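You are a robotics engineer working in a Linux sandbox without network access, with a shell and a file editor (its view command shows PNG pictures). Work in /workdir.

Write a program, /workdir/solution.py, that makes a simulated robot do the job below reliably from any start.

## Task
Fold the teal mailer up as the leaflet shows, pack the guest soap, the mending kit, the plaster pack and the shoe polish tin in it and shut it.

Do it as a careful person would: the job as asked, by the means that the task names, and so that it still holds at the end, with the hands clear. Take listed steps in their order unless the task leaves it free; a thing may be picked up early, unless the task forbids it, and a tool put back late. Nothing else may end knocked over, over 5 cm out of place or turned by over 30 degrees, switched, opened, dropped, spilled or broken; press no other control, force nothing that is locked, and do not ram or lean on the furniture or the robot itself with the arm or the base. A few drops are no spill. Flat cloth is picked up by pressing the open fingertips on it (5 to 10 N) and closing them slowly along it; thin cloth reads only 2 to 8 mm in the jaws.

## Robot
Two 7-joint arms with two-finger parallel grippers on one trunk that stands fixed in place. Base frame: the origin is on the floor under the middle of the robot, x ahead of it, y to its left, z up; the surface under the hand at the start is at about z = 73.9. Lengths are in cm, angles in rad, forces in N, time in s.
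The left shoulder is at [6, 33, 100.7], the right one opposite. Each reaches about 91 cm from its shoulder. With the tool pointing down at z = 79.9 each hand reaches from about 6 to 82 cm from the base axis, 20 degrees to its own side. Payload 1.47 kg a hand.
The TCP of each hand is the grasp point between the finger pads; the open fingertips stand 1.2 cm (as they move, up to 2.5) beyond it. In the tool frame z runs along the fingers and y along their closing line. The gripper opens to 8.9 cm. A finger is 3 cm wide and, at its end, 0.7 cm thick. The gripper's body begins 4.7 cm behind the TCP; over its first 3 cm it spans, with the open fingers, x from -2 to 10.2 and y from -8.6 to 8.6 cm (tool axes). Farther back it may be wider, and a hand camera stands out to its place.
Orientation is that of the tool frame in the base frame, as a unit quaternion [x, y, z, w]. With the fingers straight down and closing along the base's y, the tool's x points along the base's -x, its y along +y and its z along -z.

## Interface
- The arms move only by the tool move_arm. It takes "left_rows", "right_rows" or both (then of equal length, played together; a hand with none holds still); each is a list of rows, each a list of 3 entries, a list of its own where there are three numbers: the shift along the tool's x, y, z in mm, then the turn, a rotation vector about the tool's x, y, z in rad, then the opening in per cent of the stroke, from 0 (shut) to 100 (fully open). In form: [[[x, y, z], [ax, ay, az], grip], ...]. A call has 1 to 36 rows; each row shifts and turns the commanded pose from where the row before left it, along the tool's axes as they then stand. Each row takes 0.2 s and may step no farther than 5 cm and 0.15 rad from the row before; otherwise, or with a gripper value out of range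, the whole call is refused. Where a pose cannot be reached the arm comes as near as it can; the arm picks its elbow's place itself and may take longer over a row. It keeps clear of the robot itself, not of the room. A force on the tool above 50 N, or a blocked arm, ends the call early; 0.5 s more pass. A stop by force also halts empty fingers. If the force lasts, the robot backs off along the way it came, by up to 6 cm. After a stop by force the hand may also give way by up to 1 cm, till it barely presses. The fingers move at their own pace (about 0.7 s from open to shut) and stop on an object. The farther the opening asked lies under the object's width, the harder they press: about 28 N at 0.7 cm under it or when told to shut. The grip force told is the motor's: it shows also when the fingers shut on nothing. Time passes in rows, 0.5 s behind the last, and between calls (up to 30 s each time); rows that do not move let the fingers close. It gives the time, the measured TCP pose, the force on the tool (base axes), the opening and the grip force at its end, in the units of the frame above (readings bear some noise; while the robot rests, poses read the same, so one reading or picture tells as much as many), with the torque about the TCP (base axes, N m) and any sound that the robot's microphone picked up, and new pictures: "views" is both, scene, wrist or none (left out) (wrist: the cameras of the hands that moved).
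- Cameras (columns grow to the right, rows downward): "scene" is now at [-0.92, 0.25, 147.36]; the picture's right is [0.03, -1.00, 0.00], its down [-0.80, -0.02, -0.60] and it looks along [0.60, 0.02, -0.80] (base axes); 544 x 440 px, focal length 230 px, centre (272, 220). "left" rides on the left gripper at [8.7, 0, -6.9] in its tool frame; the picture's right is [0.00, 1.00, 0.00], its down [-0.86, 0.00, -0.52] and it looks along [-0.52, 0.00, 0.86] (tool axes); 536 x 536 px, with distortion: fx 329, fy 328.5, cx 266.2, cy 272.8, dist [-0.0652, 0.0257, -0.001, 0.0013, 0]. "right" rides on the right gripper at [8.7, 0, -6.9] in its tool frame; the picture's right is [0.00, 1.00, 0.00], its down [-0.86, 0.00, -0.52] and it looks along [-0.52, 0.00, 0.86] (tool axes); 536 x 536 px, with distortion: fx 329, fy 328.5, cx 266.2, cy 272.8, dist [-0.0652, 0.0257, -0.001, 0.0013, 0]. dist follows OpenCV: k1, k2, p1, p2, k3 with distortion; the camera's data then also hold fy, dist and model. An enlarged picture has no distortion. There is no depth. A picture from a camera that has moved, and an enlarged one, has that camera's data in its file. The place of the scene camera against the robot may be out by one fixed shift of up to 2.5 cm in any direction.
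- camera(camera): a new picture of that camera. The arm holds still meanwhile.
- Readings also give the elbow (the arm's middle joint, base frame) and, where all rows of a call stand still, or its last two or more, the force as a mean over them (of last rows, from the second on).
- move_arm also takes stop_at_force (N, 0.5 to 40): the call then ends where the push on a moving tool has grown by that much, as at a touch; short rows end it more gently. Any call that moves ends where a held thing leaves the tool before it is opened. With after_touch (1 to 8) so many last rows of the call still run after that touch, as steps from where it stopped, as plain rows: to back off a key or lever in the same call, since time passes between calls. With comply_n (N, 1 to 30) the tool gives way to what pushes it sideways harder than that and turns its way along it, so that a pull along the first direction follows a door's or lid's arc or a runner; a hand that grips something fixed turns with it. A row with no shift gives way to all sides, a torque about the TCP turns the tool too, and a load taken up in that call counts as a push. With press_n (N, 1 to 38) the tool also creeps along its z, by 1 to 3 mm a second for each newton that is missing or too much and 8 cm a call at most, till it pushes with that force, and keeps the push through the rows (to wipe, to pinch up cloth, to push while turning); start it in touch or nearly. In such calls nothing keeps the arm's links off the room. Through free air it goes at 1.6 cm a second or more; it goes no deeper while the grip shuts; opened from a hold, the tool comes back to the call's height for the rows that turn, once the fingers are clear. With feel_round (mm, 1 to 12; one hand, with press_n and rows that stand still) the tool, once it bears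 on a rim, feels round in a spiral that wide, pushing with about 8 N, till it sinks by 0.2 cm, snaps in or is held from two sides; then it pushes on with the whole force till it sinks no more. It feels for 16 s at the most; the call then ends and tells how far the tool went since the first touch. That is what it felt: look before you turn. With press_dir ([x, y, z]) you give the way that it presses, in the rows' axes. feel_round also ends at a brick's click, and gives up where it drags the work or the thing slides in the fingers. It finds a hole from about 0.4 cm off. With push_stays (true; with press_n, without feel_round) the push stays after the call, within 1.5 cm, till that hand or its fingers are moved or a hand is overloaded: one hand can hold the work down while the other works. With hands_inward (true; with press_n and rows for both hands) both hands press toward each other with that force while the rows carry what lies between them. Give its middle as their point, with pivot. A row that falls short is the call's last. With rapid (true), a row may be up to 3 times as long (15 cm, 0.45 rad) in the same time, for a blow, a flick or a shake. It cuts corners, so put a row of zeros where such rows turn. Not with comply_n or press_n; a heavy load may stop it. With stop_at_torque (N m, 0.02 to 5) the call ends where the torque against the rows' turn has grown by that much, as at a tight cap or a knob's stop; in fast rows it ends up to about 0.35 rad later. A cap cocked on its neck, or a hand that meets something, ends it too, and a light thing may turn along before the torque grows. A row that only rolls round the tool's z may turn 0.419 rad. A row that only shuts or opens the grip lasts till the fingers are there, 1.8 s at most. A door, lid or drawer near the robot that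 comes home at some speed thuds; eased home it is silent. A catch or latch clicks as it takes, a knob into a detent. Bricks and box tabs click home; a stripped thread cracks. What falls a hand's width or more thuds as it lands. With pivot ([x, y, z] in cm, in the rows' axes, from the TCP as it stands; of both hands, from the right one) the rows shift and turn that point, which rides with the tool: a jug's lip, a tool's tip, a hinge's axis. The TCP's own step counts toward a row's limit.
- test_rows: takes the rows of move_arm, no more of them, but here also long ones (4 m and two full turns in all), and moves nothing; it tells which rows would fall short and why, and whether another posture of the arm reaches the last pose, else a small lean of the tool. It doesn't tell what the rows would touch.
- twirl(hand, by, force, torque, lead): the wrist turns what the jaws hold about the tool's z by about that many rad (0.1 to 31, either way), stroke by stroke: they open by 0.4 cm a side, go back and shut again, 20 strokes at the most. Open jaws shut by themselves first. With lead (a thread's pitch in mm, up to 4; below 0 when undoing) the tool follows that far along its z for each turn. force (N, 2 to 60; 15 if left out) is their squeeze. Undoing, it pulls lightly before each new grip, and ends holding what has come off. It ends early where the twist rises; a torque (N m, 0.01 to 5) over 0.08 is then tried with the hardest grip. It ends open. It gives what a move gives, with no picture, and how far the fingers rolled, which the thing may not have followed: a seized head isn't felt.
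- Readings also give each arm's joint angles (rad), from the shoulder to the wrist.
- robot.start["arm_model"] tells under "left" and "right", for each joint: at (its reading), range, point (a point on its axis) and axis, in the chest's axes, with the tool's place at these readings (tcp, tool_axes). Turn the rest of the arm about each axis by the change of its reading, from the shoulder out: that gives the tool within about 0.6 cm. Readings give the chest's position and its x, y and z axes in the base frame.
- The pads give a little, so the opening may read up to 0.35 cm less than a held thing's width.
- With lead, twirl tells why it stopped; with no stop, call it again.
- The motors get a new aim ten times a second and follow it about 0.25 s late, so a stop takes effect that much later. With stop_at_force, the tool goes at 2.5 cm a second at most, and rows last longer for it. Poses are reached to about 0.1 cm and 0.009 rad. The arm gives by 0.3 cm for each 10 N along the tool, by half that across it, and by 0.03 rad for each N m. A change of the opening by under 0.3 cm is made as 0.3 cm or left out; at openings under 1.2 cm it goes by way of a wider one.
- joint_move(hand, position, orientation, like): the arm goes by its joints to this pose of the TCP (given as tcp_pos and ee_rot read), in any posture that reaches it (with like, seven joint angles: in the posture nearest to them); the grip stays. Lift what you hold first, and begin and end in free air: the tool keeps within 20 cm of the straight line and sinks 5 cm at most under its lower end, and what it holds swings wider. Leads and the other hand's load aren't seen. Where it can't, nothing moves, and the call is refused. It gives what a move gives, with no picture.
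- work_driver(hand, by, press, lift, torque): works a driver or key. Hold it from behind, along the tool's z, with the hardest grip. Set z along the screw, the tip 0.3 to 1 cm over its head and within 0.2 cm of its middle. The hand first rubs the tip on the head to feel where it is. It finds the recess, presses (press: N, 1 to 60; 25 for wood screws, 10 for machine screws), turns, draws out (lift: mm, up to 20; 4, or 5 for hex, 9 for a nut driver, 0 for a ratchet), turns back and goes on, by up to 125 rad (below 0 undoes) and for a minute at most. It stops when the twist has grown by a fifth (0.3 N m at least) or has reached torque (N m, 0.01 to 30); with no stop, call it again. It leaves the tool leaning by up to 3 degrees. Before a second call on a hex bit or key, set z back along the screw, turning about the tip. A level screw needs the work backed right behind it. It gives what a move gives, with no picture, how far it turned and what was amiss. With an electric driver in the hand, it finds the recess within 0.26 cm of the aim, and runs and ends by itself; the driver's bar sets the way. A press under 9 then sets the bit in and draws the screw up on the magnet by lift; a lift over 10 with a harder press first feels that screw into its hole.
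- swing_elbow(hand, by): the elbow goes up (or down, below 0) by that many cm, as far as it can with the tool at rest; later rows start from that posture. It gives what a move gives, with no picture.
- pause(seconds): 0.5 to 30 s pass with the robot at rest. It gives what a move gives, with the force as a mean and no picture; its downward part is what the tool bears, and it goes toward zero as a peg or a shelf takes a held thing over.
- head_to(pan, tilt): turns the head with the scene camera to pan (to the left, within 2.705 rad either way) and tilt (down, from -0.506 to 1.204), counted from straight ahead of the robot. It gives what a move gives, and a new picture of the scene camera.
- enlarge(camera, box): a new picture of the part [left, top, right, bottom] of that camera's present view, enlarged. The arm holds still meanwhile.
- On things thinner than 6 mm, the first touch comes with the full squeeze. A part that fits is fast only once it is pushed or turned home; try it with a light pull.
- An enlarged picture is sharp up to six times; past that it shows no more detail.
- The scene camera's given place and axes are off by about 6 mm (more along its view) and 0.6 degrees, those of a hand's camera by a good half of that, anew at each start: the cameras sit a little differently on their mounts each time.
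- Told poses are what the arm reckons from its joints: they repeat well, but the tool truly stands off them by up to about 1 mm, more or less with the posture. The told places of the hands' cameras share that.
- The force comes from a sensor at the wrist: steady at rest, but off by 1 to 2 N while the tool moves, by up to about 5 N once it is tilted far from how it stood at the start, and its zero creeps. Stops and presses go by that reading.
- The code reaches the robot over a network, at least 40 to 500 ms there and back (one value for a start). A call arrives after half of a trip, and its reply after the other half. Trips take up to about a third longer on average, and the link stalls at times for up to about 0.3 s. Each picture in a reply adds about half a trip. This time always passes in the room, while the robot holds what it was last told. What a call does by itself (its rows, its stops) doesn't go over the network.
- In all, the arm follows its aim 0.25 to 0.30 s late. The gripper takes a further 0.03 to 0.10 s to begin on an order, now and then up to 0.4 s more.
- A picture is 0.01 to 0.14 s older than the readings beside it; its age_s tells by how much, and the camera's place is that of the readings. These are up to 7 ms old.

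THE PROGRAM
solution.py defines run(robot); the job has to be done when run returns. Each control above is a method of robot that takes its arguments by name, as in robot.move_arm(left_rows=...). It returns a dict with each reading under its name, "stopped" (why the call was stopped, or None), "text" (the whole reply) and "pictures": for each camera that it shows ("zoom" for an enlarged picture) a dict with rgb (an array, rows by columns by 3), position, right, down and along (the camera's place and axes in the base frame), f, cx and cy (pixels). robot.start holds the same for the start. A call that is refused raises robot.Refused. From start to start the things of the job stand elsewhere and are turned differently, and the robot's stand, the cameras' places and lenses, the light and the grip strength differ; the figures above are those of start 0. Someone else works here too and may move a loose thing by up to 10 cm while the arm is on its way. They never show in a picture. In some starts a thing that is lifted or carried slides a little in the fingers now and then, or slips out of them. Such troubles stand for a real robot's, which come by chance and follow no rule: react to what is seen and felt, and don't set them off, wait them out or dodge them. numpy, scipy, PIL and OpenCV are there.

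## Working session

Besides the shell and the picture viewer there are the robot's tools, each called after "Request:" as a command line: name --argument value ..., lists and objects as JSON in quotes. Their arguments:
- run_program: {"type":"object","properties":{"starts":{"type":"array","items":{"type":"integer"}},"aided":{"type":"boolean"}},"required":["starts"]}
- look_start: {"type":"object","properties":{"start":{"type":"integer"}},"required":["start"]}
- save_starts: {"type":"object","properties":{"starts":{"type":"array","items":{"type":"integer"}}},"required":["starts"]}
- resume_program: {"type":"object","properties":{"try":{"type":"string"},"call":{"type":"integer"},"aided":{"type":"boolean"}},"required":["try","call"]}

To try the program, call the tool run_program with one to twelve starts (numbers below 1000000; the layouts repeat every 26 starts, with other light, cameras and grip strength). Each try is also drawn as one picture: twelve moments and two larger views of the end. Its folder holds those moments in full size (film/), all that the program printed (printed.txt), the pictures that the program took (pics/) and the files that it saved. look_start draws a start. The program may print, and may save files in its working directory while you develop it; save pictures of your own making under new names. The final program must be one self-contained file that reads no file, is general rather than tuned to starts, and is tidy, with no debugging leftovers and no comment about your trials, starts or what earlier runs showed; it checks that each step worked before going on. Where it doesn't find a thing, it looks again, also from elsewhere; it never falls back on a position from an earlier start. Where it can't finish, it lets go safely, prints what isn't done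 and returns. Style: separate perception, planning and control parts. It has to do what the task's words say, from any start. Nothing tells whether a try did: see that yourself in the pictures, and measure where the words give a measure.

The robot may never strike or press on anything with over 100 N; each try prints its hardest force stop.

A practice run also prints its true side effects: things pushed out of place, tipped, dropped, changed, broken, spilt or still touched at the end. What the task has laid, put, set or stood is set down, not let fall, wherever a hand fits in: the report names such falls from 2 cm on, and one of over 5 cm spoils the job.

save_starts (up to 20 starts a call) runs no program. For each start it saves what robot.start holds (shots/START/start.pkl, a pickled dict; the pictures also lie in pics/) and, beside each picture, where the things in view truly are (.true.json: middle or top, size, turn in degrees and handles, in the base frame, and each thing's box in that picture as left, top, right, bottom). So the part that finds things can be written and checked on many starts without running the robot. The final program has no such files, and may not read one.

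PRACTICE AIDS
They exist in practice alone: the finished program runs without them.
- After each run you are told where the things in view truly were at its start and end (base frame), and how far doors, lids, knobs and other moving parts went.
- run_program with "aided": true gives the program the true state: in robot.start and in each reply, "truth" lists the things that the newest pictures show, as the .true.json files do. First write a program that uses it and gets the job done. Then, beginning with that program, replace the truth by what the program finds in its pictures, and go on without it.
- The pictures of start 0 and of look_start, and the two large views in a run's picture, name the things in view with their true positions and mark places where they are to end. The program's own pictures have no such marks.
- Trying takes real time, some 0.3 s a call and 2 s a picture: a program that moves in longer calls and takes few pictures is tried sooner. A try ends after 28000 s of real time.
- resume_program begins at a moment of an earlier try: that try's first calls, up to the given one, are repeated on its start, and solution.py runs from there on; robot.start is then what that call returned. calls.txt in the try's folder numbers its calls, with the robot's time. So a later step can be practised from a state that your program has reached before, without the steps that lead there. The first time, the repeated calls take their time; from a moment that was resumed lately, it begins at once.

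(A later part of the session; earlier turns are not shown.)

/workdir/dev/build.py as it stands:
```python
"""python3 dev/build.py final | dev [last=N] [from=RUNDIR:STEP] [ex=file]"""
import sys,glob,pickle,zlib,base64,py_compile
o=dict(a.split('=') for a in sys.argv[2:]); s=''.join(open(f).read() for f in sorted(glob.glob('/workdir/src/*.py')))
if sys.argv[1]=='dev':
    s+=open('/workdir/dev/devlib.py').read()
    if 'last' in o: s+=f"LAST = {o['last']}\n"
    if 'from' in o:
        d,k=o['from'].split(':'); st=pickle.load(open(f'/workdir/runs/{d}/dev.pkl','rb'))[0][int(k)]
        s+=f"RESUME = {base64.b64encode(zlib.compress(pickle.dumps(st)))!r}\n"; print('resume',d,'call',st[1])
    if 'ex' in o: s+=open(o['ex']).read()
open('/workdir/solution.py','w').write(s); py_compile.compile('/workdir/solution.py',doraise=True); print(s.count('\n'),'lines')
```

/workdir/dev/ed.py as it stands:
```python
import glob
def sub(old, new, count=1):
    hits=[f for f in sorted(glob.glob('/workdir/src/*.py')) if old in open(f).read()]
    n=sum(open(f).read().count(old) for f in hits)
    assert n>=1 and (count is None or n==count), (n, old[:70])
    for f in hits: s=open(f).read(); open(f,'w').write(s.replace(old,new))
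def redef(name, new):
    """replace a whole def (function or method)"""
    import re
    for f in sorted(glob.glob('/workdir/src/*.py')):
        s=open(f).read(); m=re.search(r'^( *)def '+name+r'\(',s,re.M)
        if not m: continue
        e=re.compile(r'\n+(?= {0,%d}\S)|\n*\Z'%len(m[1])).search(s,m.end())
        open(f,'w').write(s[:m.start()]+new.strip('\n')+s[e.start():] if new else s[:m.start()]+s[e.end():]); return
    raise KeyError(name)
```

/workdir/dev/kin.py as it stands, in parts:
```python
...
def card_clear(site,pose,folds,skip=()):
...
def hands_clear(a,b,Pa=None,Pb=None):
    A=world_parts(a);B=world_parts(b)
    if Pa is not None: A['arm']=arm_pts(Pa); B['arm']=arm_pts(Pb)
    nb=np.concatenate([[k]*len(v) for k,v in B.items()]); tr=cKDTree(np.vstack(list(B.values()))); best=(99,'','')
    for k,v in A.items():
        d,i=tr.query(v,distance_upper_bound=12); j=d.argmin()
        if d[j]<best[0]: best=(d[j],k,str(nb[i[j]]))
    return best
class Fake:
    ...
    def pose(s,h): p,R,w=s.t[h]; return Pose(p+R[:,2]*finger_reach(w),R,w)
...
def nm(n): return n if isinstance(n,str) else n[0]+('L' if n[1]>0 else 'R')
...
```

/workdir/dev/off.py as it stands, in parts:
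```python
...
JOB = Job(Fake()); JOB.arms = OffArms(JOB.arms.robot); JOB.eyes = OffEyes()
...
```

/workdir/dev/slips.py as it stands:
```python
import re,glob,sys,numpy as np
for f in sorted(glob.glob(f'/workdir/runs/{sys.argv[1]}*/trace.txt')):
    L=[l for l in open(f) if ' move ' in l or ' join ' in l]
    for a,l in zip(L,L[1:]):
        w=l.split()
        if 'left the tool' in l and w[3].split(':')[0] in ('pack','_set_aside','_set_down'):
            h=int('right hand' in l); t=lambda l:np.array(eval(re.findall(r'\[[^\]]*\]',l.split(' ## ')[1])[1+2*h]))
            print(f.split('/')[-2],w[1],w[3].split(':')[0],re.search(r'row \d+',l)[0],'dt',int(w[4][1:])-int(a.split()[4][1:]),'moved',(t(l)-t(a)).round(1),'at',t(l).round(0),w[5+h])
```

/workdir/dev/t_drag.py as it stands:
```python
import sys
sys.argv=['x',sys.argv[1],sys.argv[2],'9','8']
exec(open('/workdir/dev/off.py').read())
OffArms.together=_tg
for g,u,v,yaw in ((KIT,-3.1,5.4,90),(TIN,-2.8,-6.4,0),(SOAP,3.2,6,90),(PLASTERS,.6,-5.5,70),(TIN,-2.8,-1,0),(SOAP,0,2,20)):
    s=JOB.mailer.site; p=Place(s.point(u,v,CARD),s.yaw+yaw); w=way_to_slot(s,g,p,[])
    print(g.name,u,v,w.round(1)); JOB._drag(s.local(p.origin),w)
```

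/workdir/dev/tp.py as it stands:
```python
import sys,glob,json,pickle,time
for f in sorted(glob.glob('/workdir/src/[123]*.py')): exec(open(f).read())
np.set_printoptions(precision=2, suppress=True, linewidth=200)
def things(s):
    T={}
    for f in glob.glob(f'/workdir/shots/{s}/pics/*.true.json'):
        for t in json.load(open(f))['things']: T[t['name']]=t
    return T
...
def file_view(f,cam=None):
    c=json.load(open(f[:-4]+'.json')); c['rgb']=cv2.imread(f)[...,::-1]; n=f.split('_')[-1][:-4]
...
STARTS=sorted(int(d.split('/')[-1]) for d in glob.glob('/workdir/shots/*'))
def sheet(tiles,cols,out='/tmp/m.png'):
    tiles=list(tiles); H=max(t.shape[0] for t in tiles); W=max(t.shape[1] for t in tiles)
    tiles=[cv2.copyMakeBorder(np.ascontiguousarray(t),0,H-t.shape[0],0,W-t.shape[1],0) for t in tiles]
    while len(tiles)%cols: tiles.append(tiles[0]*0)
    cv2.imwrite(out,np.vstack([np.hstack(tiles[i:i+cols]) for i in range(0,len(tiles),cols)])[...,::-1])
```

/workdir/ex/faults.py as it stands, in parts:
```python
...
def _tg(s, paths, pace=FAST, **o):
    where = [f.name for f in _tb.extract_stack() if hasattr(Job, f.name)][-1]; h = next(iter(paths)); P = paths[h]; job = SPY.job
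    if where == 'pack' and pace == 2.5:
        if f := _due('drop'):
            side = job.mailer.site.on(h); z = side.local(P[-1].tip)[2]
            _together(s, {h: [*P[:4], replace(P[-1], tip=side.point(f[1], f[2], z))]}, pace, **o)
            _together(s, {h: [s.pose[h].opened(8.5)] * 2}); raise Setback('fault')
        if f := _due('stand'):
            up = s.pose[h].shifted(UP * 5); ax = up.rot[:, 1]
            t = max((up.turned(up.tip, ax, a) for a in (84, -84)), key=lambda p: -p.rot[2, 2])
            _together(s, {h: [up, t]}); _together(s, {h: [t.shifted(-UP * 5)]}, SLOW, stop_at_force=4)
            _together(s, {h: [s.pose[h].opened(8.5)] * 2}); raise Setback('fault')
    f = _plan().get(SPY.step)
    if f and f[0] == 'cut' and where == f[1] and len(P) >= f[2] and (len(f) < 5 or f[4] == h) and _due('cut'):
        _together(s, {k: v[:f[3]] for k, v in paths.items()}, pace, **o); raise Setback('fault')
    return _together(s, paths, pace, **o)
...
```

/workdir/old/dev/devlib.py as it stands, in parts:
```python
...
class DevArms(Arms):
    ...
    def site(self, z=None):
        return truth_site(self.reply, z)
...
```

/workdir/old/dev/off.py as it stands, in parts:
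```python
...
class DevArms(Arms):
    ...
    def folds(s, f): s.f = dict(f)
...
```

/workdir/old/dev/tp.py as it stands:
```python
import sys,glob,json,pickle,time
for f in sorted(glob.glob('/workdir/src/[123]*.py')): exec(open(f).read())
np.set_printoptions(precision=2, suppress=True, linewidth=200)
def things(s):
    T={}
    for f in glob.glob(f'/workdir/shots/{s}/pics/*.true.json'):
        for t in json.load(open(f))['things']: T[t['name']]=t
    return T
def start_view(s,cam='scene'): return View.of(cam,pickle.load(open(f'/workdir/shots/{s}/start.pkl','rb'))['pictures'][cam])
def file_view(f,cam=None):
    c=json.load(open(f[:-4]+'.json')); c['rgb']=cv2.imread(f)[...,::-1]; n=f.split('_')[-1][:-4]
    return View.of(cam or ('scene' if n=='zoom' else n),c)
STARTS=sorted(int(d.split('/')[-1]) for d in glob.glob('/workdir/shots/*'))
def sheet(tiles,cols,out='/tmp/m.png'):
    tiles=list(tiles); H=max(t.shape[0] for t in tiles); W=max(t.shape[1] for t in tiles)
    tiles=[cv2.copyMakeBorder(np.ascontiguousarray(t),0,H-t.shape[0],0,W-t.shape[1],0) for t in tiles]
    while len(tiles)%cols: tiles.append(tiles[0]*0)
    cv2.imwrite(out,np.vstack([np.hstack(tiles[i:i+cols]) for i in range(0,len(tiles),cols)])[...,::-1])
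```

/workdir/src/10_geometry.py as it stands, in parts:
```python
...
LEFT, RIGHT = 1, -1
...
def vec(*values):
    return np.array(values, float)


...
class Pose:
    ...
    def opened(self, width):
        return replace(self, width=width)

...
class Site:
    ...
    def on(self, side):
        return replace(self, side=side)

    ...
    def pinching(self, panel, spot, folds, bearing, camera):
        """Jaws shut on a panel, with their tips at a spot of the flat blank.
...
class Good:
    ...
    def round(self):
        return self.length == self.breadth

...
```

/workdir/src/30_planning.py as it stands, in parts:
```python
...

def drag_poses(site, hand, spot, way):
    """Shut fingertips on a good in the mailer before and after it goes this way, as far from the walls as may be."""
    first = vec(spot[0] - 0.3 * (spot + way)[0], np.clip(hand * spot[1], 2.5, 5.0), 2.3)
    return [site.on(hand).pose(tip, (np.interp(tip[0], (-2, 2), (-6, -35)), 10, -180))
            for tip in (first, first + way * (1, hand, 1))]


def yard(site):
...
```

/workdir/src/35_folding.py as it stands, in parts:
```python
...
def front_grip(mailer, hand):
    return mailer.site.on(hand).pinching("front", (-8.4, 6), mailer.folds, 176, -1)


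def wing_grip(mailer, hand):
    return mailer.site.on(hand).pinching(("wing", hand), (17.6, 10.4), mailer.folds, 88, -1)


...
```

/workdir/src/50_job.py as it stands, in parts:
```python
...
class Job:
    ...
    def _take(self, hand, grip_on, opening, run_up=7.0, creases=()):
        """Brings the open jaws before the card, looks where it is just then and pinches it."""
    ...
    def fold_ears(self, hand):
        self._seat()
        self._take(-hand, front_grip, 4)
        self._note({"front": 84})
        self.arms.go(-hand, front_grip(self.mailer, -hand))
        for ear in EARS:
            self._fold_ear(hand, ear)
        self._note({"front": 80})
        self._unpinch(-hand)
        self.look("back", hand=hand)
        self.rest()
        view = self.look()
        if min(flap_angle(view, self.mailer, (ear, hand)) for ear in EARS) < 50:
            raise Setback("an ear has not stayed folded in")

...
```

```bash
cd /workdir && sed -n 64,82p dev/kin.py | cut -c1-200; cat > dev/t_drag2.py <<'E'
import sys
sys.argv=['x','38','0','9','8']
exec(open('/workdir/dev/off.py').read())
m=JOB.mailer; s=m.site; hold=front_grip(m,RIGHT); print(m.folds['lid'])
for head in (-160,90,0):
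  for u in (-2.5,0,1.8):
    res=[]
    for lu in range(-40,1,8):
      for lv in ((-5,0,5,10) if head!=90 else (0,7,14,21)):
        c=9;w=None
        for v in (2.5,5.0):
            p=s.pose((u,v,2.1),(lu,lv,head))
            d=min(((d,a,nm(n)) for d,a,n in card_clear(s,p,m.folds) if n not in('floor','table')),default=(9,))
            d=min(d,hands_clear(p,hold),key=lambda x:x[0])
            if d[0]<c: c,w=d[0],d[1:]
        res.append((round(float(c),1),lu,lv,w))
    print(head,u,sorted(res,key=lambda r:-r[0])[:3])
E
time python3 dev/t_drag2.py 2>&1 | cut -c1-200
```

```text
def card_clear(site,pose,folds,skip=()):
    out=[]; fr=panel_frames(folds); s=site.on(LEFT)
    for part,P in world_parts(pose).items():
        L=s.local(P); out.append((P[:,2].min()-74,part,'table'))
        for n,(R,t) in fr.items():
            if part=='tip' and n in skip: continue
            Q=(L-t)@R; near=np.abs(Q[:,2]-.15)<3
            if not near.any(): continue
            Q=Q[near]; out.append((np.hypot(poly_dist(Q[:,:2],PANELS[n].outline),Q[:,2]-.15).min()-.15,part,n))
    return sorted(out,key=lambda x:x[0])
def arm_pts(P): return np.vstack([tube(P[3],P[4],4.5,2),tube(P[4],P[6]+unit(P[4]-P[6])*5,4.5,2)])
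def hands_clear(a,b,Pa=None,Pb=None):
    A=world_parts(a);B=world_parts(b)
    if Pa is not None: A['arm']=arm_pts(Pa); B['arm']=arm_pts(Pb)
    nb=np.concatenate([[k]*len(v) for k,v in B.items()]); tr=cKDTree(np.vstack(list(B.values()))); best=(99,'','')
    for k,v in A.items():
        d,i=tr.query(v,distance_upper_bound=12); j=d.argmin()
        if d[j]<best[0]: best=(d[j],k,str(nb[i[j]]))
    return best
bench [52.  0. 74.] 0.0
8s
-12
-160 -2.5 [(0.2, 0, -5, ('body', 'conn')), (0.1, -8, -5, ('body', 'conn')), (0.1, -8, 0, ('body', 'body'))]
-160 0 [(0.1, -24, -5, ('body', 'body')), (0.1, -24, 0, ('body', 'conn')), (0.1, -16, -5, ('body', 'conn'))]
-160 1.8 [(0.1, -24, -5, ('body', 'conn')), (-0.0, -32, -5, ('body', 'front')), (-0.0, -16, -5, ('body', 'wingL'))]
90 -2.5 [(0.1, -8, 0, ('conn', 'body')), (0.1, -8, 7, ('body', 'wingL')), (0.1, 0, 0, ('body', 'conn'))]
90 0 [(0.1, -16, 0, ('conn', 'body')), (-0.0, -40, 0, ('link', 'front')), (-0.0, -32, 0, ('link', 'front'))]
90 1.8 [(-0.1, -40, 0, ('body', 'front')), (-0.1, -40, 7, ('body', 'front')), (-0.1, -40, 14, ('body', 'front'))]
0 -2.5 [(-0.1, -40, -5, ('finger', 'front')), (-0.1, -40, 0, ('finger', 'front')), (-0.1, -40, 5, ('finger', 'front'))]
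0 0 [(0.1, -32, -5, ('body', 'body')), (0.1, -32, 0, ('body', 'conn')), (0.1, -24, -5, ('body', 'conn'))]
0 1.8 [(0.1, -32, -5, ('body', 'front')), (0.1, -32, 0, ('flange', 'conn')), (-0.1, -40, -5, ('body', 'topL'))]
real	0m6.640s
user	0m6.774s
sys	0m0.054s
```

```bash
cd /workdir && cat > dev/t_drag2.py <<'E'
import sys
sys.argv=['x','38','0','9','8']
exec(open('/workdir/dev/off.py').read())
m=JOB.mailer; s=m.site
for lean,v,u in ((20,5.2,-8.4),(25,5.0,-9.2),(30,4.8,-9.4)):
    hold=s.on(RIGHT).pinching('front',(u,v),m.folds,180-lean,-1)
    print(lean,[(round(float(d),1),a,nm(n)) for d,a,n in card_clear(s,hold.opened(3),m.folds) if n!='front'][:3])
hold=s.on(RIGHT).pinching('front',(-9.2,5),m.folds,155,-1)
for head in (-180,):
  for u in (-2.5,-1.3,0,1.8):
   for v in (2,4,5.5):
    res=[]
    for lu in range(-32,1,4):
      for lv in range(-20,6,5):
            p=s.pose((u,v,2.1),(lu,lv,head))
            d=min(((d,a,nm(n)) for d,a,n in card_clear(s,p,m.folds) if n not in('floor','table')),default=(9,))
            d=min(d,hands_clear(p,hold),key=lambda x:x[0])
            res.append((round(float(d[0]),1),lu,lv,d[1]+'/'+d[2]))
    print(u,v,sorted(res,key=lambda r:-r[0])[:3])
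E
python3 dev/t_drag2.py 2>&1 | cut -c1-200
```

```text
bench [52.  0. 74.] 0.0
8s
20 [(0.6, 'link', 'topR'), (0.6, 'link', 'innerR'), (0.8, 'finger', 'topR')]
25 [(0.9, 'link', 'innerR'), (0.9, 'link', 'topR'), (0.9, 'link', 'wingR')]
30 [(0.8, 'link', 'topR'), (0.8, 'link', 'innerR'), (0.9, 'link', 'wingR')]
-2.5 2 [(1.1, 0, 0, 'link/front'), (1.1, 0, 5, 'link/front'), (0.8, -4, 0, 'link/front')]
-2.5 4 [(1.1, 0, -5, 'link/front'), (0.8, -4, -5, 'link/front'), (0.8, -4, 0, 'link/front')]
-2.5 5.5 [(0.8, -4, -10, 'link/front'), (0.8, -4, -5, 'link/front'), (0.8, 0, -15, 'body/conn')]
-1.3 2 [(1.4, -8, 5, 'body/wingL'), (1.3, -12, 5, 'link/front'), (1.2, -12, 0, 'body/conn')]
-1.3 4 [(1.3, -12, -5, 'link/front'), (1.3, -12, 0, 'link/front'), (1.2, -8, -5, 'body/wingL')]
-1.3 5.5 [(1.3, -12, -10, 'body/front'), (1.0, -16, -5, 'link/front'), (1.0, -12, -5, 'body/wingL')]
0 2 [(1.3, -16, 5, 'body/front'), (1.2, -20, 0, 'body/conn'), (1.2, -16, 0, 'body/conn')]
0 4 [(1.2, -16, -5, 'body/wingL'), (1.1, -20, -5, 'body/front'), (1.1, -20, 0, 'link/innerL')]
0 5.5 [(1.0, -20, -5, 'body/wingL'), (0.8, -16, -10, 'body/wingL'), (0.7, -24, -5, 'body/front')]
1.8 2 [(1.2, -20, 0, 'body/conn'), (1.2, -16, 0, 'body/conn'), (1.1, -24, 0, 'body/front')]
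1.8 4 [(0.7, -24, -5, 'body/wingL'), (0.6, -12, -10, 'body/conn'), (0.5, -28, -5, 'body/front')]
1.8 5.5 [(0.5, -28, -10, 'body/front'), (0.5, -24, -15, 'body/conn'), (0.4, -28, -5, 'body/wingL')]
```

```bash
cd /workdir && python3 - <<'E'
exec(open('dev/ed.py').read())
redef('drag_poses','''
def drag_poses(site, hand, spot, way):
    """Shut fingertips on a good in the mailer before and after it goes this way; the hand leans off the walls."""
    first = vec(spot[0] - 0.35 * (spot + way)[0], np.clip(hand * spot[1] - 0.5, 2.0, 5.3), 2.3)
    return [site.on(hand).pose(tip, (np.interp(tip[0], (-2.5, 1.8), (-5, -28)), 7 - 3 * tip[1], -180))
            for tip in (first, first + way * (1, hand, 1))]
''')
sub('''def wing_grip(mailer, hand):
''','''def leaning_front_grip(mailer, hand):
    """This leaves room for the other hand inside the mailer."""
    return mailer.site.on(hand).pinching("front", (-9.2, 5), mailer.folds, 155, -1)


def wing_grip(mailer, hand):
''')
sub('''        self._take(-hand, front_grip, 4)
        start, end''','''        self._take(-hand, leaning_front_grip, 3)
        start, end''')
E
python3 dev/t_drag.py 38 0 2>&1 | cut -c1-200
```

```text
bench [52.  0. 74.] 0.0
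8s
mending kit -3.1 5.4 [ 0.9 -1.4  0. ]
  _drag 605 hh2.1:link/conn 
  _drag 606 hh2.1:body/conn 
  _drag 609 hh2.1:body/conn 
shoe polish tin -2.8 -6.4 [0.6 1.7 0. ]
  _drag 605 hh2.2:conn/body 
  _drag 606 hh2.2:conn/body 
  _drag 609 hh2.2:conn/body 
guest soap 3.2 6 [-0.4 -1.7  0. ]
  _drag 605 l[ SING0.21] hh2.0:body/conn 
  _drag 606 hh2.0:body/conn l.body/wingL:0.2@0
  _drag 609 hh1.9:body/conn 
  _withdraw 198 l[ SING0.24] 
plaster pack 0.6 -5.5 [1.7 1.8 0. ]
  _drag 605 hh2.0:conn/body 
  _drag 606 hh2.0:conn/body 
  _drag 609 hh2.0:conn/body 
shoe polish tin -2.8 -1 [ 0.6 -3.7  0. ]
  _drag 605 r[ J7:0.01] hh1.3:conn/link 
  _drag 606 hh1.4:conn/body 
  _drag 609 hh1.4:conn/body 
  _withdraw 198 r[ J7:0.01] 
  rest 190 r[ J7:0.12] 
guest soap 0 2 [-1.4  2.3  0. ]
  _drag 605 l[ J7:0.11 SING0.23] hh1.4:link/conn 
  _drag 606 hh1.4:body/conn 
  _drag 609 hh1.4:body/conn 
  _withdraw 198 l[ J7:0.05] 
  rest 190 l[ J7:0.15] 
```

```bash
cd /workdir && python3 - <<'E'
exec(open('dev/ed.py').read())
sub('7 - 3 * tip[1], -180))','7 - 3 * tip[1], -174))')
E
python3 dev/t_drag.py 38 0 2>&1 | grep -c . ; python3 dev/t_drag.py 38 0 2>&1 | grep "J7\|@" | cut -c1-200
sed -i "s/where == 'pack'/where == '_carry_in'/" ex/faults.py; sed -i "s/('pack','_set_aside'/('pack','_carry_in','_set_aside'/" dev/slips.py
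cat > ex/f2.py <<'E'
PLANS = {
 (50.7, -9.6): {10: ('drop', -2.8, 5), 12: ('drop', -2.8, 6)},
 (43.4, 10.9): {9: ('drop', -2.8, 4.5), 11: ('drop', -1.5, 3)},
 (49.5, -8.6): {9: ('drop', -2.8, 6.5), 12: ('drop', -2.8, 7.5)},
 (58.1, 2.7): {10: ('drop', -2.8, 8), 11: ('drop', -2.8, 7.5)},
 (54.3, 11.4): {3: ('cut', 'fold_back_wall', 15, 8), 5: ('cut', '_fold_ear', 12, 6), 9: ('stand',), 10: ('drop', -2.8, 9.5), 11: ('drop', -2.8, 11)},
}
E
cat ex/faults.py ex/f2.py > /tmp/f.py; python3 dev/build.py dev ex=/tmp/f.py
```

```text
29
  _drag 605 r[ J7:0.11] hh1.2:conn/body 
  _withdraw 198 r[ J7:0.07] 
  _withdraw 198 l[ J7:0.12] 
2133 lines
```

Request:
run_program --starts '[59,60,62,64,66]' --aided true

```text
start 59: the program ran to its end; ended at 1061 s after 499 calls; force stops 0; side effects: gp polish was dropped, not set down; shoe polish tin was let fall 8 cm into its place; picture: runs/057_start59/film.png
truly, at the start (base frame, cm): teal mailer middle [50.7, -9.6, 74.0], turned -90.0 degrees; guest soap middle [47.6, 25.0, 74.7], turned 42.0 degrees; teal mailer inside top [51.1, -9.6, 74.1], turned -90.0 degrees; mending kit middle [58.0, 16.9, 74.7], turned 170.0 degrees; plaster pack middle [48.4, -39.7, 74.7], turned -169.0 degrees; shoe polish tin middle [61.1, -34.3, 74.7], turned 23.0 degrees; teal mailer right front ear middle [42.3, -21.2, 74.0], turned to -0.0 degrees (shut 90.0, open 0.0); teal mailer right outer wall middle [50.6, -22.3, 74.0], turned to -0.0 degrees (shut 90.0, open 0.0); teal mailer right wall top middle [50.6, -25.6, 74.0], turned to 0.0 degrees (shut 90.0, open 0.0); teal mailer right inner wall middle [50.6, -29.0, 74.0], turned to 0.0 degrees (shut 90.0, open 0.0); teal mailer front wall middle [42.2, -9.6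, 74.0], turned to 0.0 degrees (shut 90.0, open 0.0); teal mailer right back ear middle [58.9, -21.3, 74.0], turned to 0.0 degrees (shut 90.0, open 0.0); teal mailer back wall middle [59.1, -9.6, 74.0], turned to -0.0 degrees (shut 90.0, open 0.0); teal mailer right lid wing middle [67.4, -20.4, 74.0], turned to 0.0 degrees (shut 90.0, open 0.0); teal mailer left front ear middle [42.4, 2.0, 74.0], turned to -0.0 degrees (shut 90.0, open 0.0); teal mailer left inner wall middle [50.7, 9.8, 74.0], turned to 0.0 degrees (shut 90.0, open 0.0)
truly, at the end (base frame, cm): teal mailer middle [51.8, -0.2, 74.0], turned -89.0 degrees; guest soap middle [54.4, 4.3, 75.0], turned -90.0 degrees; teal mailer inside top [52.2, -0.1, 74.1], turned -89.0 degrees; mending kit middle [50.4, 0.6, 75.0], turned 92.0 degrees; plaster pack middle [54.7, -4.1, 75.0], turned -87.0 degrees; shoe polish tin middle [49.5, -6.5, 75.0], turned 41.0 degrees; teal mailer right wall top middle [52.0, -9.4, 80.1], turned to 92.7 degrees (shut 90.0, open 0.0); teal mailer left wall top middle [51.6, 9.1, 80.1], turned to 87.1 degrees (shut 90.0, open 0.0); teal mailer right outer wall middle [52.0, -9.8, 77.0], turned to 89.6 degrees (shut 90.0, open 0.0); teal mailer right lid wing middle [51.9, -8.6, 78.6], turned to 89.1 degrees (shut 90.0, open 0.0); teal mailer left outer wall middle [51.6, 9.4, 77.0], turned to 89.5 degrees (shut 90.0, open 0.0); teal mailer left lid wing middle [51.5, 8.3, 78.6], turned to 91.0 degrees (shut 90.0, open 0.0); teal mailer right inner wall middle [52.0, -9.0, 77.0], turned to 86.6 degrees (shut 90.0, open 0.0); teal mailer left front ear middle [48.5, 9.0, 76.9], turned to 89.5 degrees (shut 90.0, open 0.0); teal mailer left inner wall middle [51.6, 8.7, 77.1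], turned to 92.2 degrees (shut 90.0, open 0.0)
truly, parts that move: teal mailer right front ear turns from 90 (shut) to 0 (open) degrees: -0 at the start, -25.9 to 172 on the way, 89.5 at the end; teal mailer right outer wall turns from 90 (shut) to 0 (open) degrees: -0 at the start, -0 to 90.4 on the way, 89.6 at the end; teal mailer right wall top turns from 90 (shut) to 0 (open) degrees: 0 at the start, 0 to 98.9 on the way, 92.7 at the end; teal mailer right inner wall turns from 90 (shut) to 0 (open) degrees: 0 at the start, 0 to 108.2 on the way, 86.6 at the end; teal mailer front wall turns from 90 (shut) to 0 (open) degrees: 0 at the start, 0 to 146.4 on the way, 89.4 at the end; teal mailer right back ear turns from 90 (shut) to 0 (open) degrees: 0 at the start, -1 to 158.8 on the way, 89.5 at the end; teal mailer back wall turns from 90 (shut) to 0 (open) degrees: -0 at the start, -0.1 to 91.3 on the way, 90.1 at the end; teal mailer right lid wing turns from 90 (shut) to 0 (open) degrees: 0 at the start, -6.2 to 172 on the way, 89.1 at the end
FAULT 10 ('drop', -2.8, 5) call 279
Setback: fault
FAULT 12 ('drop', -2.8, 6) call 336
Setback: fault
Setback: something holds the lid up
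Setback: something holds the lid up
Setback: something holds the lid up
Setback: something holds the lid up
Setback: something holds the lid up
GAVE UP 13 shutting the lid

start 60: the program ran to its end; ended at 895 s after 411 calls; force stops 0; side effects: none; picture: runs/057_start60/film.png
truly, at the start (base frame, cm): teal mailer middle [43.3, 10.9, 73.3], turned -81.0 degrees; guest soap middle [56.5, 38.1, 74.0], turned 114.0 degrees; teal mailer inside top [43.7, 11.0, 73.4], turned -81.0 degrees; mending kit middle [64.5, 49.6, 74.0], turned 153.0 degrees; plaster pack middle [57.8, -6.2, 74.0], turned -96.0 degrees; shoe polish tin middle [52.4, -21.8, 74.0], turned 168.0 degrees; teal mailer right inner wall middle [46.5, -8.2, 73.3], turned to 0.0 degrees (shut 90.0, open 0.0); teal mailer right wall top middle [45.9, -4.9, 73.3], turned to 0.0 degrees (shut 90.0, open 0.0); teal mailer right outer wall middle [45.4, -1.6, 73.3], turned to -0.0 degrees (shut 90.0, open 0.0); teal mailer right front ear middle [37.0, -1.9, 73.3], turned to -0.0 degrees (shut 90.0, open 0.0); teal mailer right back ear middle [53.4, 0.8, 73.3], turned to 0.0 degrees (shut 90.0, open 0.0); teal mailer right lid wing middle [61.6, 3.1, 73.3], turned to 0.0 degrees (shut 90.0, open 0.0); teal mailer front wall middle [35.0, 9.6, 73.3], turned to -0.0 degrees (shut 90.0, open 0.0); teal mailer back wall middle [51.7, 12.3, 73.3], turned to -0.0 degrees (shut 90.0, open 0.0); teal mailer left inner wall middle [40.2, 30.0, 73.3], turned to 0.0 degrees (shut 90.0, open 0.0); teal mailer left wall top middle [40.8, 26.8, 73.3], turned to 0.0 degrees (shut 90.0, open 0.0)
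truly, at the end (base frame, cm): teal mailer middle [48.4, 0.0, 73.3], turned -90.0 degrees; guest soap middle [45.3, 4.5, 74.3], turned 86.0 degrees; teal mailer inside top [48.8, 0.0, 73.4], turned -90.0 degrees; mending kit middle [64.5, 49.6, 74.0], turned 153.0 degrees; plaster pack middle [50.8, -35.8, 74.0], turned -96.0 degrees; shoe polish tin middle [61.2, -31.0, 74.0], turned 168.0 degrees; teal mailer left lid wing middle [52.9, 8.4, 85.0], turned to 91.6 degrees (shut 90.0, open 0.0); teal mailer right lid wing middle [52.8, -8.4, 85.0], turned to 91.2 degrees (shut 90.0, open 0.0); teal mailer left wall top middle [48.4, 9.3, 79.4], turned to 92.0 degrees (shut 90.0, open 0.0); teal mailer right wall top middle [48.4, -9.2, 79.4], turned to 92.9 degrees (shut 90.0, open 0.0); teal mailer left outer wall middle [48.4, 9.6, 76.4], turned to 89.6 degrees (shut 90.0, open 0.0); teal mailer right outer wall middle [48.4, -9.6, 76.4], turned to 89.6 degrees (shut 90.0, open 0.0); teal mailer left inner wall middle [48.4, 8.9, 76.4], turned to 87.4 degrees (shut 90.0, open 0.0); teal mailer right inner wall middle [48.4, -8.9, 76.4], turned to 86.4 degrees (shut 90.0, open 0.0); teal mailer tuck flap middle [54.3, 0.0, 91.5], turned to 58.2 degrees (shut 90.0, open 0.0)
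truly, parts that move: teal mailer right inner wall turns from 90 (shut) to 0 (open) degrees: 0 at the start, 0 to 108.2 on the way, 86.4 at the end; teal mailer right wall top turns from 90 (shut) to 0 (open) degrees: 0 at the start, 0 to 98.5 on the way, 92.9 at the end; teal mailer right outer wall turns from 90 (shut) to 0 (open) degrees: -0 at the start, -0 to 90.4 on the way, 89.6 at the end; teal mailer right front ear turns from 90 (shut) to 0 (open) degrees: -0 at the start, -29.7 to 170.5 on the way, 89.5 at the end; teal mailer right back ear turns from 90 (shut) to 0 (open) degrees: 0 at the start, -1 to 162.8 on the way, 89.5 at the end; teal mailer right lid wing turns from 90 (shut) to 0 (open) degrees: 0 at the start, -5.5 to 172 on the way, 91.2 at the end; teal mailer front wall turns from 90 (shut) to 0 (open) degrees: -0 at the start, -0 to 148 on the way, 90.3 at the end; teal mailer back wall turns from 90 (shut) to 0 (open) degrees: -0 at the start, -0.1 to 90.3 on the way, 90.2 at the end
FAULT 9 ('drop', -2.8, 4.5) call 255
Setback: fault
Setback: the guest soap is not to be seen
Setback: the guest soap is not to be seen
Setback: the guest soap is not to be seen
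Setback: the guest soap is not to be seen
GAVE UP 9 packing the guest soap

start 62: the program ran to its end; ended at 1077 s after 513 calls; force stops 0; side effects: gp polish was dropped, not set down; shoe polish tin was let fall 8 cm into its place; picture: runs/057_start62/film.png
truly, at the start (base frame, cm): teal mailer middle [49.5, -8.6, 74.2], turned -107.0 degrees; guest soap middle [57.7, 30.6, 74.9], turned 98.0 degrees; teal mailer inside top [49.9, -8.7, 74.3], turned -107.0 degrees; mending kit middle [71.8, 25.8, 74.9], turned -139.0 degrees; plaster pack middle [45.6, -37.4, 74.9], turned -53.0 degrees; shoe polish tin middle [54.2, -45.2, 74.9], turned 38.0 degrees; teal mailer left inner wall middle [55.2, 9.9, 74.2], turned to 0.0 degrees (shut 90.0, open 0.0); teal mailer left wall top middle [54.3, 6.7, 74.2], turned to 0.0 degrees (shut 90.0, open 0.0); teal mailer left outer wall middle [53.3, 3.5, 74.2], turned to -0.0 degrees (shut 90.0, open 0.0); teal mailer left back ear middle [60.9, 0.1, 74.2], turned to 0.0 degrees (shut 90.0, open 0.0); teal mailer left front ear middle [45.0, 5.0, 74.2], turned to -0.0 degrees (shut 90.0, open 0.0); teal mailer left lid wing middle [68.7, -3.3, 74.2], turned to 0.0 degrees (shut 90.0, open 0.0); teal mailer right inner wall middle [43.8, -27.1, 74.2], turned to 0.0 degrees (shut 90.0, open 0.0); teal mailer right wall top middle [44.8, -23.9, 74.2], turned to 0.0 degrees (shut 90.0, open 0.0); teal mailer right front ear middle [38.1, -17.2, 74.2], turned to -0.0 degrees (shut 90.0, open 0.0); teal mailer right outer wall middle [45.8, -20.7, 74.2], turned to -0.0 degrees (shut 90.0, open 0.0)
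truly, at the end (base frame, cm): teal mailer middle [50.8, 0.6, 74.2], turned -84.0 degrees; guest soap middle [46.3, 6.9, 77.1], turned 140.0 degrees; teal mailer inside top [51.2, 0.7, 74.3], turned -84.0 degrees; mending kit middle [52.9, 5.0, 75.2], turned -84.0 degrees; plaster pack middle [54.1, -2.8, 75.2], turned 99.0 degrees; shoe polish tin middle [48.6, -2.7, 75.2], turned -17.0 degrees; teal mailer left lid wing middle [54.2, 9.4, 85.9], turned to 90.9 degrees (shut 90.0, open 0.0); teal mailer left wall top middle [49.9, 9.9, 80.3], turned to 91.7 degrees (shut 90.0, open 0.0); teal mailer right lid wing middle [55.9, -7.4, 85.9], turned to 89.0 degrees (shut 90.0, open 0.0); teal mailer right wall top middle [51.8, -8.6, 80.2], turned to 92.7 degrees (shut 90.0, open 0.0); teal mailer left outer wall middle [49.9, 10.2, 77.2], turned to 89.6 degrees (shut 90.0, open 0.0); teal mailer left inner wall middle [49.9, 9.5, 77.2], turned to 87.6 degrees (shut 90.0, open 0.0); teal mailer left front ear middle [46.9, 9.5, 77.1], turned to 89.5 degrees (shut 90.0, open 0.0); teal mailer right outer wall middle [51.8, -8.9, 77.2], turned to 89.6 degrees (shut 90.0, open 0.0); teal mailer right inner wall middle [51.7, -8.2, 77.2], turned to 86.6 degrees (shut 90.0, open 0.0); teal mailer tuck flap middle [56.4, 1.2, 92.5], turned to 54.7 degrees (shut 90.0, open 0.0)
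truly, parts that move: teal mailer left inner wall turns from 90 (shut) to 0 (open) degrees: 0 at the start, 0 to 110 on the way, 87.6 at the end; teal mailer left wall top turns from 90 (shut) to 0 (open) degrees: 0 at the start, 0 to 97.9 on the way, 91.7 at the end; teal mailer left outer wall turns from 90 (shut) to 0 (open) degrees: -0 at the start, -0 to 90.4 on the way, 89.6 at the end; teal mailer left back ear turns from 90 (shut) to 0 (open) degrees: 0 at the start, -1.1 to 165.9 on the way, 89.5 at the end; teal mailer left front ear turns from 90 (shut) to 0 (open) degrees: -0 at the start, -27 to 172 on the way, 89.5 at the end; teal mailer left lid wing turns from 90 (shut) to 0 (open) degrees: 0 at the start, 0 to 172 on the way, 90.9 at the end; teal mailer right inner wall turns from 90 (shut) to 0 (open) degrees: 0 at the start, 0 to 108.1 on the way, 86.6 at the end; teal mailer right wall top turns from 90 (shut) to 0 (open) degrees: 0 at the start, 0 to 98.5 on the way, 92.7 at the end
FAULT 9 ('drop', -2.8, 6.5) call 251
Setback: fault
Setback: the guest soap is not to be seen
Setback: the guest soap is not to be seen
FAULT 12 ('drop', -2.8, 7.5) call 439
Setback: fault
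Setback: no hand can take the shoe polish tin as it lies
Setback: no hand can take the shoe polish tin as it lies
Setback: no hand can take the shoe polish tin as it lies
Setback: the shoe polish tin is not seen from the hand
GAVE UP 12 packing the shoe polish tin

start 64: the program ran to its end; ended at 1075 s after 478 calls; force stops 0; side effects: gp mending was dropped, not set down; gp plasters was dropped, not set down; mending kit was let fall 6 cm into its place; plaster pack was let fall 9 cm into its place; picture: runs/057_start64/film.png
truly, at the start (base frame, cm): teal mailer middle [58.1, 2.8, 74.1], turned -101.0 degrees; guest soap middle [50.7, 27.0, 74.8], turned -25.0 degrees; teal mailer inside top [58.5, 2.7, 74.2], turned -101.0 degrees; mending kit middle [63.1, 29.6, 74.8], turned 6.0 degrees; plaster pack middle [75.3, -42.8, 74.8], turned -57.0 degrees; shoe polish tin middle [71.5, -27.2, 74.8], turned 129.0 degrees; teal mailer left front ear middle [52.2, 15.8, 74.1], turned to -0.0 degrees (shut 90.0, open 0.0); teal mailer left wall top middle [61.2, 18.5, 74.1], turned to 0.0 degrees (shut 90.0, open 0.0); teal mailer left inner wall middle [61.9, 21.8, 74.1], turned to 0.0 degrees (shut 90.0, open 0.0); teal mailer left outer wall middle [60.5, 15.2, 74.1], turned to -0.0 degrees (shut 90.0, open 0.0); teal mailer front wall middle [49.8, 4.4, 74.1], turned to 0.0 degrees (shut 90.0, open 0.0); teal mailer left back ear middle [68.5, 12.5, 74.1], turned to 0.0 degrees (shut 90.0, open 0.0); teal mailer back wall middle [66.4, 1.1, 74.1], turned to -0.0 degrees (shut 90.0, open 0.0); teal mailer right front ear middle [47.7, -7.0, 74.1], turned to -0.0 degrees (shut 90.0, open 0.0); teal mailer left lid wing middle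 [76.6, 10.0, 74.1], turned to 0.0 degrees (shut 90.0, open 0.0); teal mailer right outer wall middle [55.6, -9.6, 74.1], turned to -0.0 degrees (shut 90.0, open 0.0)
truly, at the end (base frame, cm): teal mailer middle [52.6, -0.2, 74.1], turned -93.0 degrees; guest soap middle [54.9, 3.4, 75.1], turned -92.0 degrees; teal mailer inside top [53.0, -0.2, 74.2], turned -93.0 degrees; mending kit middle [49.9, 7.7, 77.3], turned -134.0 degrees; plaster pack middle [49.0, -2.5, 75.1], turned 87.0 degrees; shoe polish tin middle [71.5, -27.2, 74.8], turned 129.0 degrees; teal mailer right lid wing middle [56.4, -8.8, 85.8], turned to 91.3 degrees (shut 90.0, open 0.0); teal mailer left lid wing middle [57.3, 8.0, 85.8], turned to 91.3 degrees (shut 90.0, open 0.0); teal mailer right wall top middle [52.1, -9.4, 80.2], turned to 91.5 degrees (shut 90.0, open 0.0); teal mailer left wall top middle [53.0, 9.1, 80.2], turned to 91.9 degrees (shut 90.0, open 0.0); teal mailer right outer wall middle [52.1, -9.8, 77.2], turned to 89.5 degrees (shut 90.0, open 0.0); teal mailer left outer wall middle [53.0, 9.4, 77.2], turned to 89.6 degrees (shut 90.0, open 0.0); teal mailer right inner wall middle [52.1, -9.1, 77.2], turned to 87.9 degrees (shut 90.0, open 0.0); teal mailer left inner wall middle [53.0, 8.7, 77.2], turned to 87.5 degrees (shut 90.0, open 0.0); teal mailer tuck flap middle [58.3, -0.5, 92.4], turned to 55.7 degrees (shut 90.0, open 0.0)
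truly, parts that move: teal mailer left front ear turns from 90 (shut) to 0 (open) degrees: -0 at the start, -27.2 to 169.4 on the way, 89.5 at the end; teal mailer left wall top turns from 90 (shut) to 0 (open) degrees: 0 at the start, 0 to 98.8 on the way, 91.9 at the end; teal mailer left inner wall turns from 90 (shut) to 0 (open) degrees: 0 at the start, 0 to 109.8 on the way, 87.5 at the end; teal mailer left outer wall turns from 90 (shut) to 0 (open) degrees: -0 at the start, -0 to 90.4 on the way, 89.6 at the end; teal mailer front wall turns from 90 (shut) to 0 (open) degrees: 0 at the start, 0 to 147 on the way, 90 at the end; teal mailer left back ear turns from 90 (shut) to 0 (open) degrees: 0 at the start, -1.1 to 164.3 on the way, 89.5 at the end; teal mailer back wall turns from 90 (shut) to 0 (open) degrees: -0 at the start, -0.2 to 90.3 on the way, 90.2 at the end; teal mailer right front ear turns from 90 (shut) to 0 (open) degrees: -0 at the start, -27.2 to 172 on the way, 89.5 at the end
Setback: stopped in row 10 (left hand): the held thing left the tool; the commanded pose is now the measured one
FAULT 10 ('drop', -2.8, 8) call 281
Setback: fault
FAULT 11 ('drop', -2.8, 7.5) call 362
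Setback: fault
Setback: the plaster pack is not to be seen
Setback: the plaster pack is not to be seen
Setback: the plaster pack is not to be seen
Setback: the plaster pack is not to be seen
GAVE UP 11 packing the plaster pack

start 66: the program ran to its end; ended at 310 s after 154 calls; force stops 0; side effects: none; picture: runs/057_start66/film.png
truly, at the start (base frame, cm): teal mailer middle [54.3, 11.4, 74.0], turned -110.0 degrees; guest soap middle [73.2, 31.2, 74.8], turned 35.0 degrees; teal mailer inside top [54.7, 11.3, 74.2], turned -110.0 degrees; mending kit middle [54.6, 44.6, 74.7], turned 15.0 degrees; plaster pack middle [52.2, -26.8, 74.7], turned 42.0 degrees; shoe polish tin middle [60.2, -14.2, 74.7], turned -165.0 degrees; teal mailer left front ear middle [50.5, 25.2, 74.0], turned to -0.0 degrees (shut 90.0, open 0.0); teal mailer front wall middle [46.4, 14.3, 74.0], turned to 0.0 degrees (shut 90.0, open 0.0); teal mailer left outer wall middle [58.7, 23.3, 74.0], turned to -0.0 degrees (shut 90.0, open 0.0); teal mailer left wall top middle [59.8, 26.5, 74.0], turned to 0.0 degrees (shut 90.0, open 0.0); teal mailer left inner wall middle [61.0, 29.6, 74.0], turned to 0.0 degrees (shut 90.0, open 0.0); teal mailer right inner wall middle [47.6, -6.7, 74.0], turned to 0.0 degrees (shut 90.0, open 0.0); teal mailer right wall top middle [48.7, -3.6, 74.0], turned to 0.0 degrees (shut 90.0, open 0.0); teal mailer right outer wall middle [49.9, -0.5, 74.0], turned to -0.0 degrees (shut 90.0, open 0.0); teal mailer left back ear middle [66.1, 19.4, 74.0], turned to 0.0 degrees (shut 90.0, open 0.0); teal mailer right front ear middle [42.5, 3.4, 74.0], turned to -0.0 degrees (shut 90.0, open 0.0)
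truly, at the end (base frame, cm): teal mailer middle [47.0, -0.1, 76.5], turned -93.0 degrees; guest soap middle [73.2, 31.2, 74.8], turned 35.0 degrees; teal mailer inside top [47.5, -0.1, 76.5], turned -93.0 degrees; mending kit middle [54.6, 44.6, 74.7], turned 15.0 degrees; plaster pack middle [52.2, -36.0, 74.7], turned 42.0 degrees; shoe polish tin middle [66.8, -29.1, 74.7], turned -165.0 degrees; teal mailer left inner wall middle [47.9, 19.2, 76.5], turned to -0.3 degrees (shut 90.0, open 0.0); teal mailer right inner wall middle [46.2, -19.4, 76.6], turned to 0.0 degrees (shut 90.0, open 0.0); teal mailer left wall top middle [47.8, 15.9, 76.5], turned to -0.2 degrees (shut 90.0, open 0.0); teal mailer right wall top middle [46.3, -16.1, 76.6], turned to 0.1 degrees (shut 90.0, open 0.0); teal mailer left front ear middle [42.9, 11.7, 81.9], turned to -12.0 degrees (shut 90.0, open 0.0); teal mailer right front ear middle [41.8, -11.4, 81.9], turned to -11.8 degrees (shut 90.0, open 0.0); teal mailer left outer wall middle [47.6, 12.5, 76.5], turned to 0.1 degrees (shut 90.0, open 0.0); teal mailer right outer wall middle [46.5, -12.7, 76.5], turned to 0.4 degrees (shut 90.0, open 0.0); teal mailer right back ear middle [54.2, -12.0, 74.1], turned to 1.3 degrees (shut 90.0, open 0.0); teal mailer left back ear middle [55.3, 11.2, 74.1], turned to 0.3 degrees (shut 90.0, open 0.0)
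truly, parts that move: teal mailer left front ear turns from 90 (shut) to 0 (open) degrees: -0 at the start, -29 to -0 on the way, -12 at the end; teal mailer front wall turns from 90 (shut) to 0 (open) degrees: 0 at the start, 0 to 147.9 on the way, 75.6 at the end; teal mailer left outer wall turns from 90 (shut) to 0 (open) degrees: -0 at the start, -0.1 to 0.8 on the way, 0.1 at the end; teal mailer left wall top turns from 90 (shut) to 0 (open) degrees: 0 at the start, -0.3 to 0 on the way, -0.2 at the end; teal mailer left inner wall turns from 90 (shut) to 0 (open) degrees: 0 at the start, -0.4 to 0 on the way, -0.3 at the end; teal mailer right inner wall turns from 90 (shut) to 0 (open) degrees: 0 at the start, -0.1 to 0 on the way, 0 at the end; teal mailer right wall top turns from 90 (shut) to 0 (open) degrees: 0 at the start, -0.2 to 0.1 on the way, 0.1 at the end; teal mailer right outer wall turns from 90 (shut) to 0 (open) degrees: -0 at the start, -0 to 0.9 on the way, 0.4 at the end
FAULT 3 ('cut', 'fold_back_wall', 15, 8) call 80
Setback: fault
Setback: stopped in row 18 (left hand): the held thing left the tool; the commanded pose is now the measured one
Setback: the jaws missed the card
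Setback: the jaws missed the card
Setback: the jaws missed the card
GAVE UP 3 folding the back wall
```

```bash
cd /workdir; cat dev/pics.py | cut -c1-220; cat dev/tp.py | cut -c1-200; for s in 59 60 62 64; do echo $s $(grep " came _views_of" runs/057_start$s/trace.txt | awk '{print $1":"$4}' | sed 's/_views_of_table://' | head -60| grep ":131\|:130\|:129\|:128\|:127" | tr '\n' ' '); done; grep -n "view = self.eyes.wrist(LEFT)" solution.py
```

```text
"""exec: run_views(run) -> list of (meta, View) for the program's pictures"""
exec(open('/workdir/dev/tp.py').read())
for f in sorted(glob.glob('/workdir/src/[4-6]*.py')) + ['/workdir/dev/devlib.py']: exec(compile(open(f).read(), f, 'exec'))
np.set_printoptions(precision=2, suppress=True, linewidth=200)
def run_views(run):
    d = sorted(glob.glob(f'/workdir/runs/{run}*'))[0]; metas = pickle.load(open(d + '/dev.pkl', 'rb'))[1]
    files = [f for f in sorted(glob.glob(d + '/pics/*.png')) if not f.split('/')[-1].startswith('000')]
    return d, metas, files[len(files) - len(metas):]
def meta_view(m, f):
    v = replace(file_view(f), hands=unplain(m['hands']), elbows=m.get('elbows') or {h: SHOULDER[h] + (10, 10 * h, 25) for h in HAND}); return v.corrected(m['errors'][v.camera])
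def truth_mailer(m):
    est = unplain(m['mailer']); return Mailer(truth_site(m, est.site.origin[2]), {**est.folds, **m['known']})
def overlay(v, mailer, col=(255, 0, 0), im=None):
    im = v.rgb.copy() if im is None else im
    for f in mailer.faces(v.position): cv2.polylines(im, [np.int32(np.round(v.project(f) * 16))], True, col, 1, cv2.LINE_AA, 4)
    return im
def show(run, calls, cols=3, size=480, over=True):
    d, metas, files = run_views(run); tiles = []
    for m, f in zip(metas, files):
        if m['call'] in calls:
            v = meta_view(m, f); im = overlay(v, truth_mailer(m) if m['truth'] else unplain(m['mailer'])) if over else v.rgb.copy()
            if over: k = v.hidden(); im[k] = im[k] * 0.8 + np.uint8([50, 50, 0])
            s = size / max(im.shape[:2]); im = cv2.resize(im, None, fx=s, fy=s, interpolation=cv2.INTER_AREA); cv2.putText(im, str(m['call']), (3, 14), 0, .5, (255, 0, 0)); tiles.append(im)
    sheet(tiles, cols)
import sys,glob,json,pickle,time
for f in sorted(glob.glob('/workdir/src/[123]*.py')): exec(open(f).read())
np.set_printoptions(precision=2, suppress=True, linewidth=200)
def things(s):
    T={}
    for f in glob.glob(f'/workdir/shots/{s}/pics/*.true.json'):
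        for t in json.load(open(f))['things']: T[t['name']]=t
    return T
def start_view(s,cam='scene'): return View.of(cam,pickle.load(open(f'/workdir/shots/{s}/start.pkl','rb'))['pictures'][cam],{},{})
def file_view(f,cam=None):
    c=json.load(open(f[:-4]+'.json')); c['rgb']=cv2.imread(f)[...,::-1]; n=f.split('_')[-1][:-4]
    return View.of(cam or ('scene' if n=='zoom' else n),c,{},{})
STARTS=sorted(int(d.split('/')[-1]) for d in glob.glob('/workdir/shots/*'))
def sheet(tiles,cols,out='/tmp/m.png'):
    tiles=list(tiles); H=max(t.shape[0] for t in tiles); W=max(t.shape[1] for t in tiles)
    tiles=[cv2.copyMakeBorder(np.ascontiguousarray(t),0,H-t.shape[0],0,W-t.shape[1],0) for t in tiles]
    while len(tiles)%cols: tiles.append(tiles[0]*0)
    cv2.imwrite(out,np.vstack([np.hstack(tiles[i:i+cols]) for i in range(0,len(tiles),cols)])[...,::-1])
59
60
62
64
1461:            view = self.eyes.wrist(LEFT)
```

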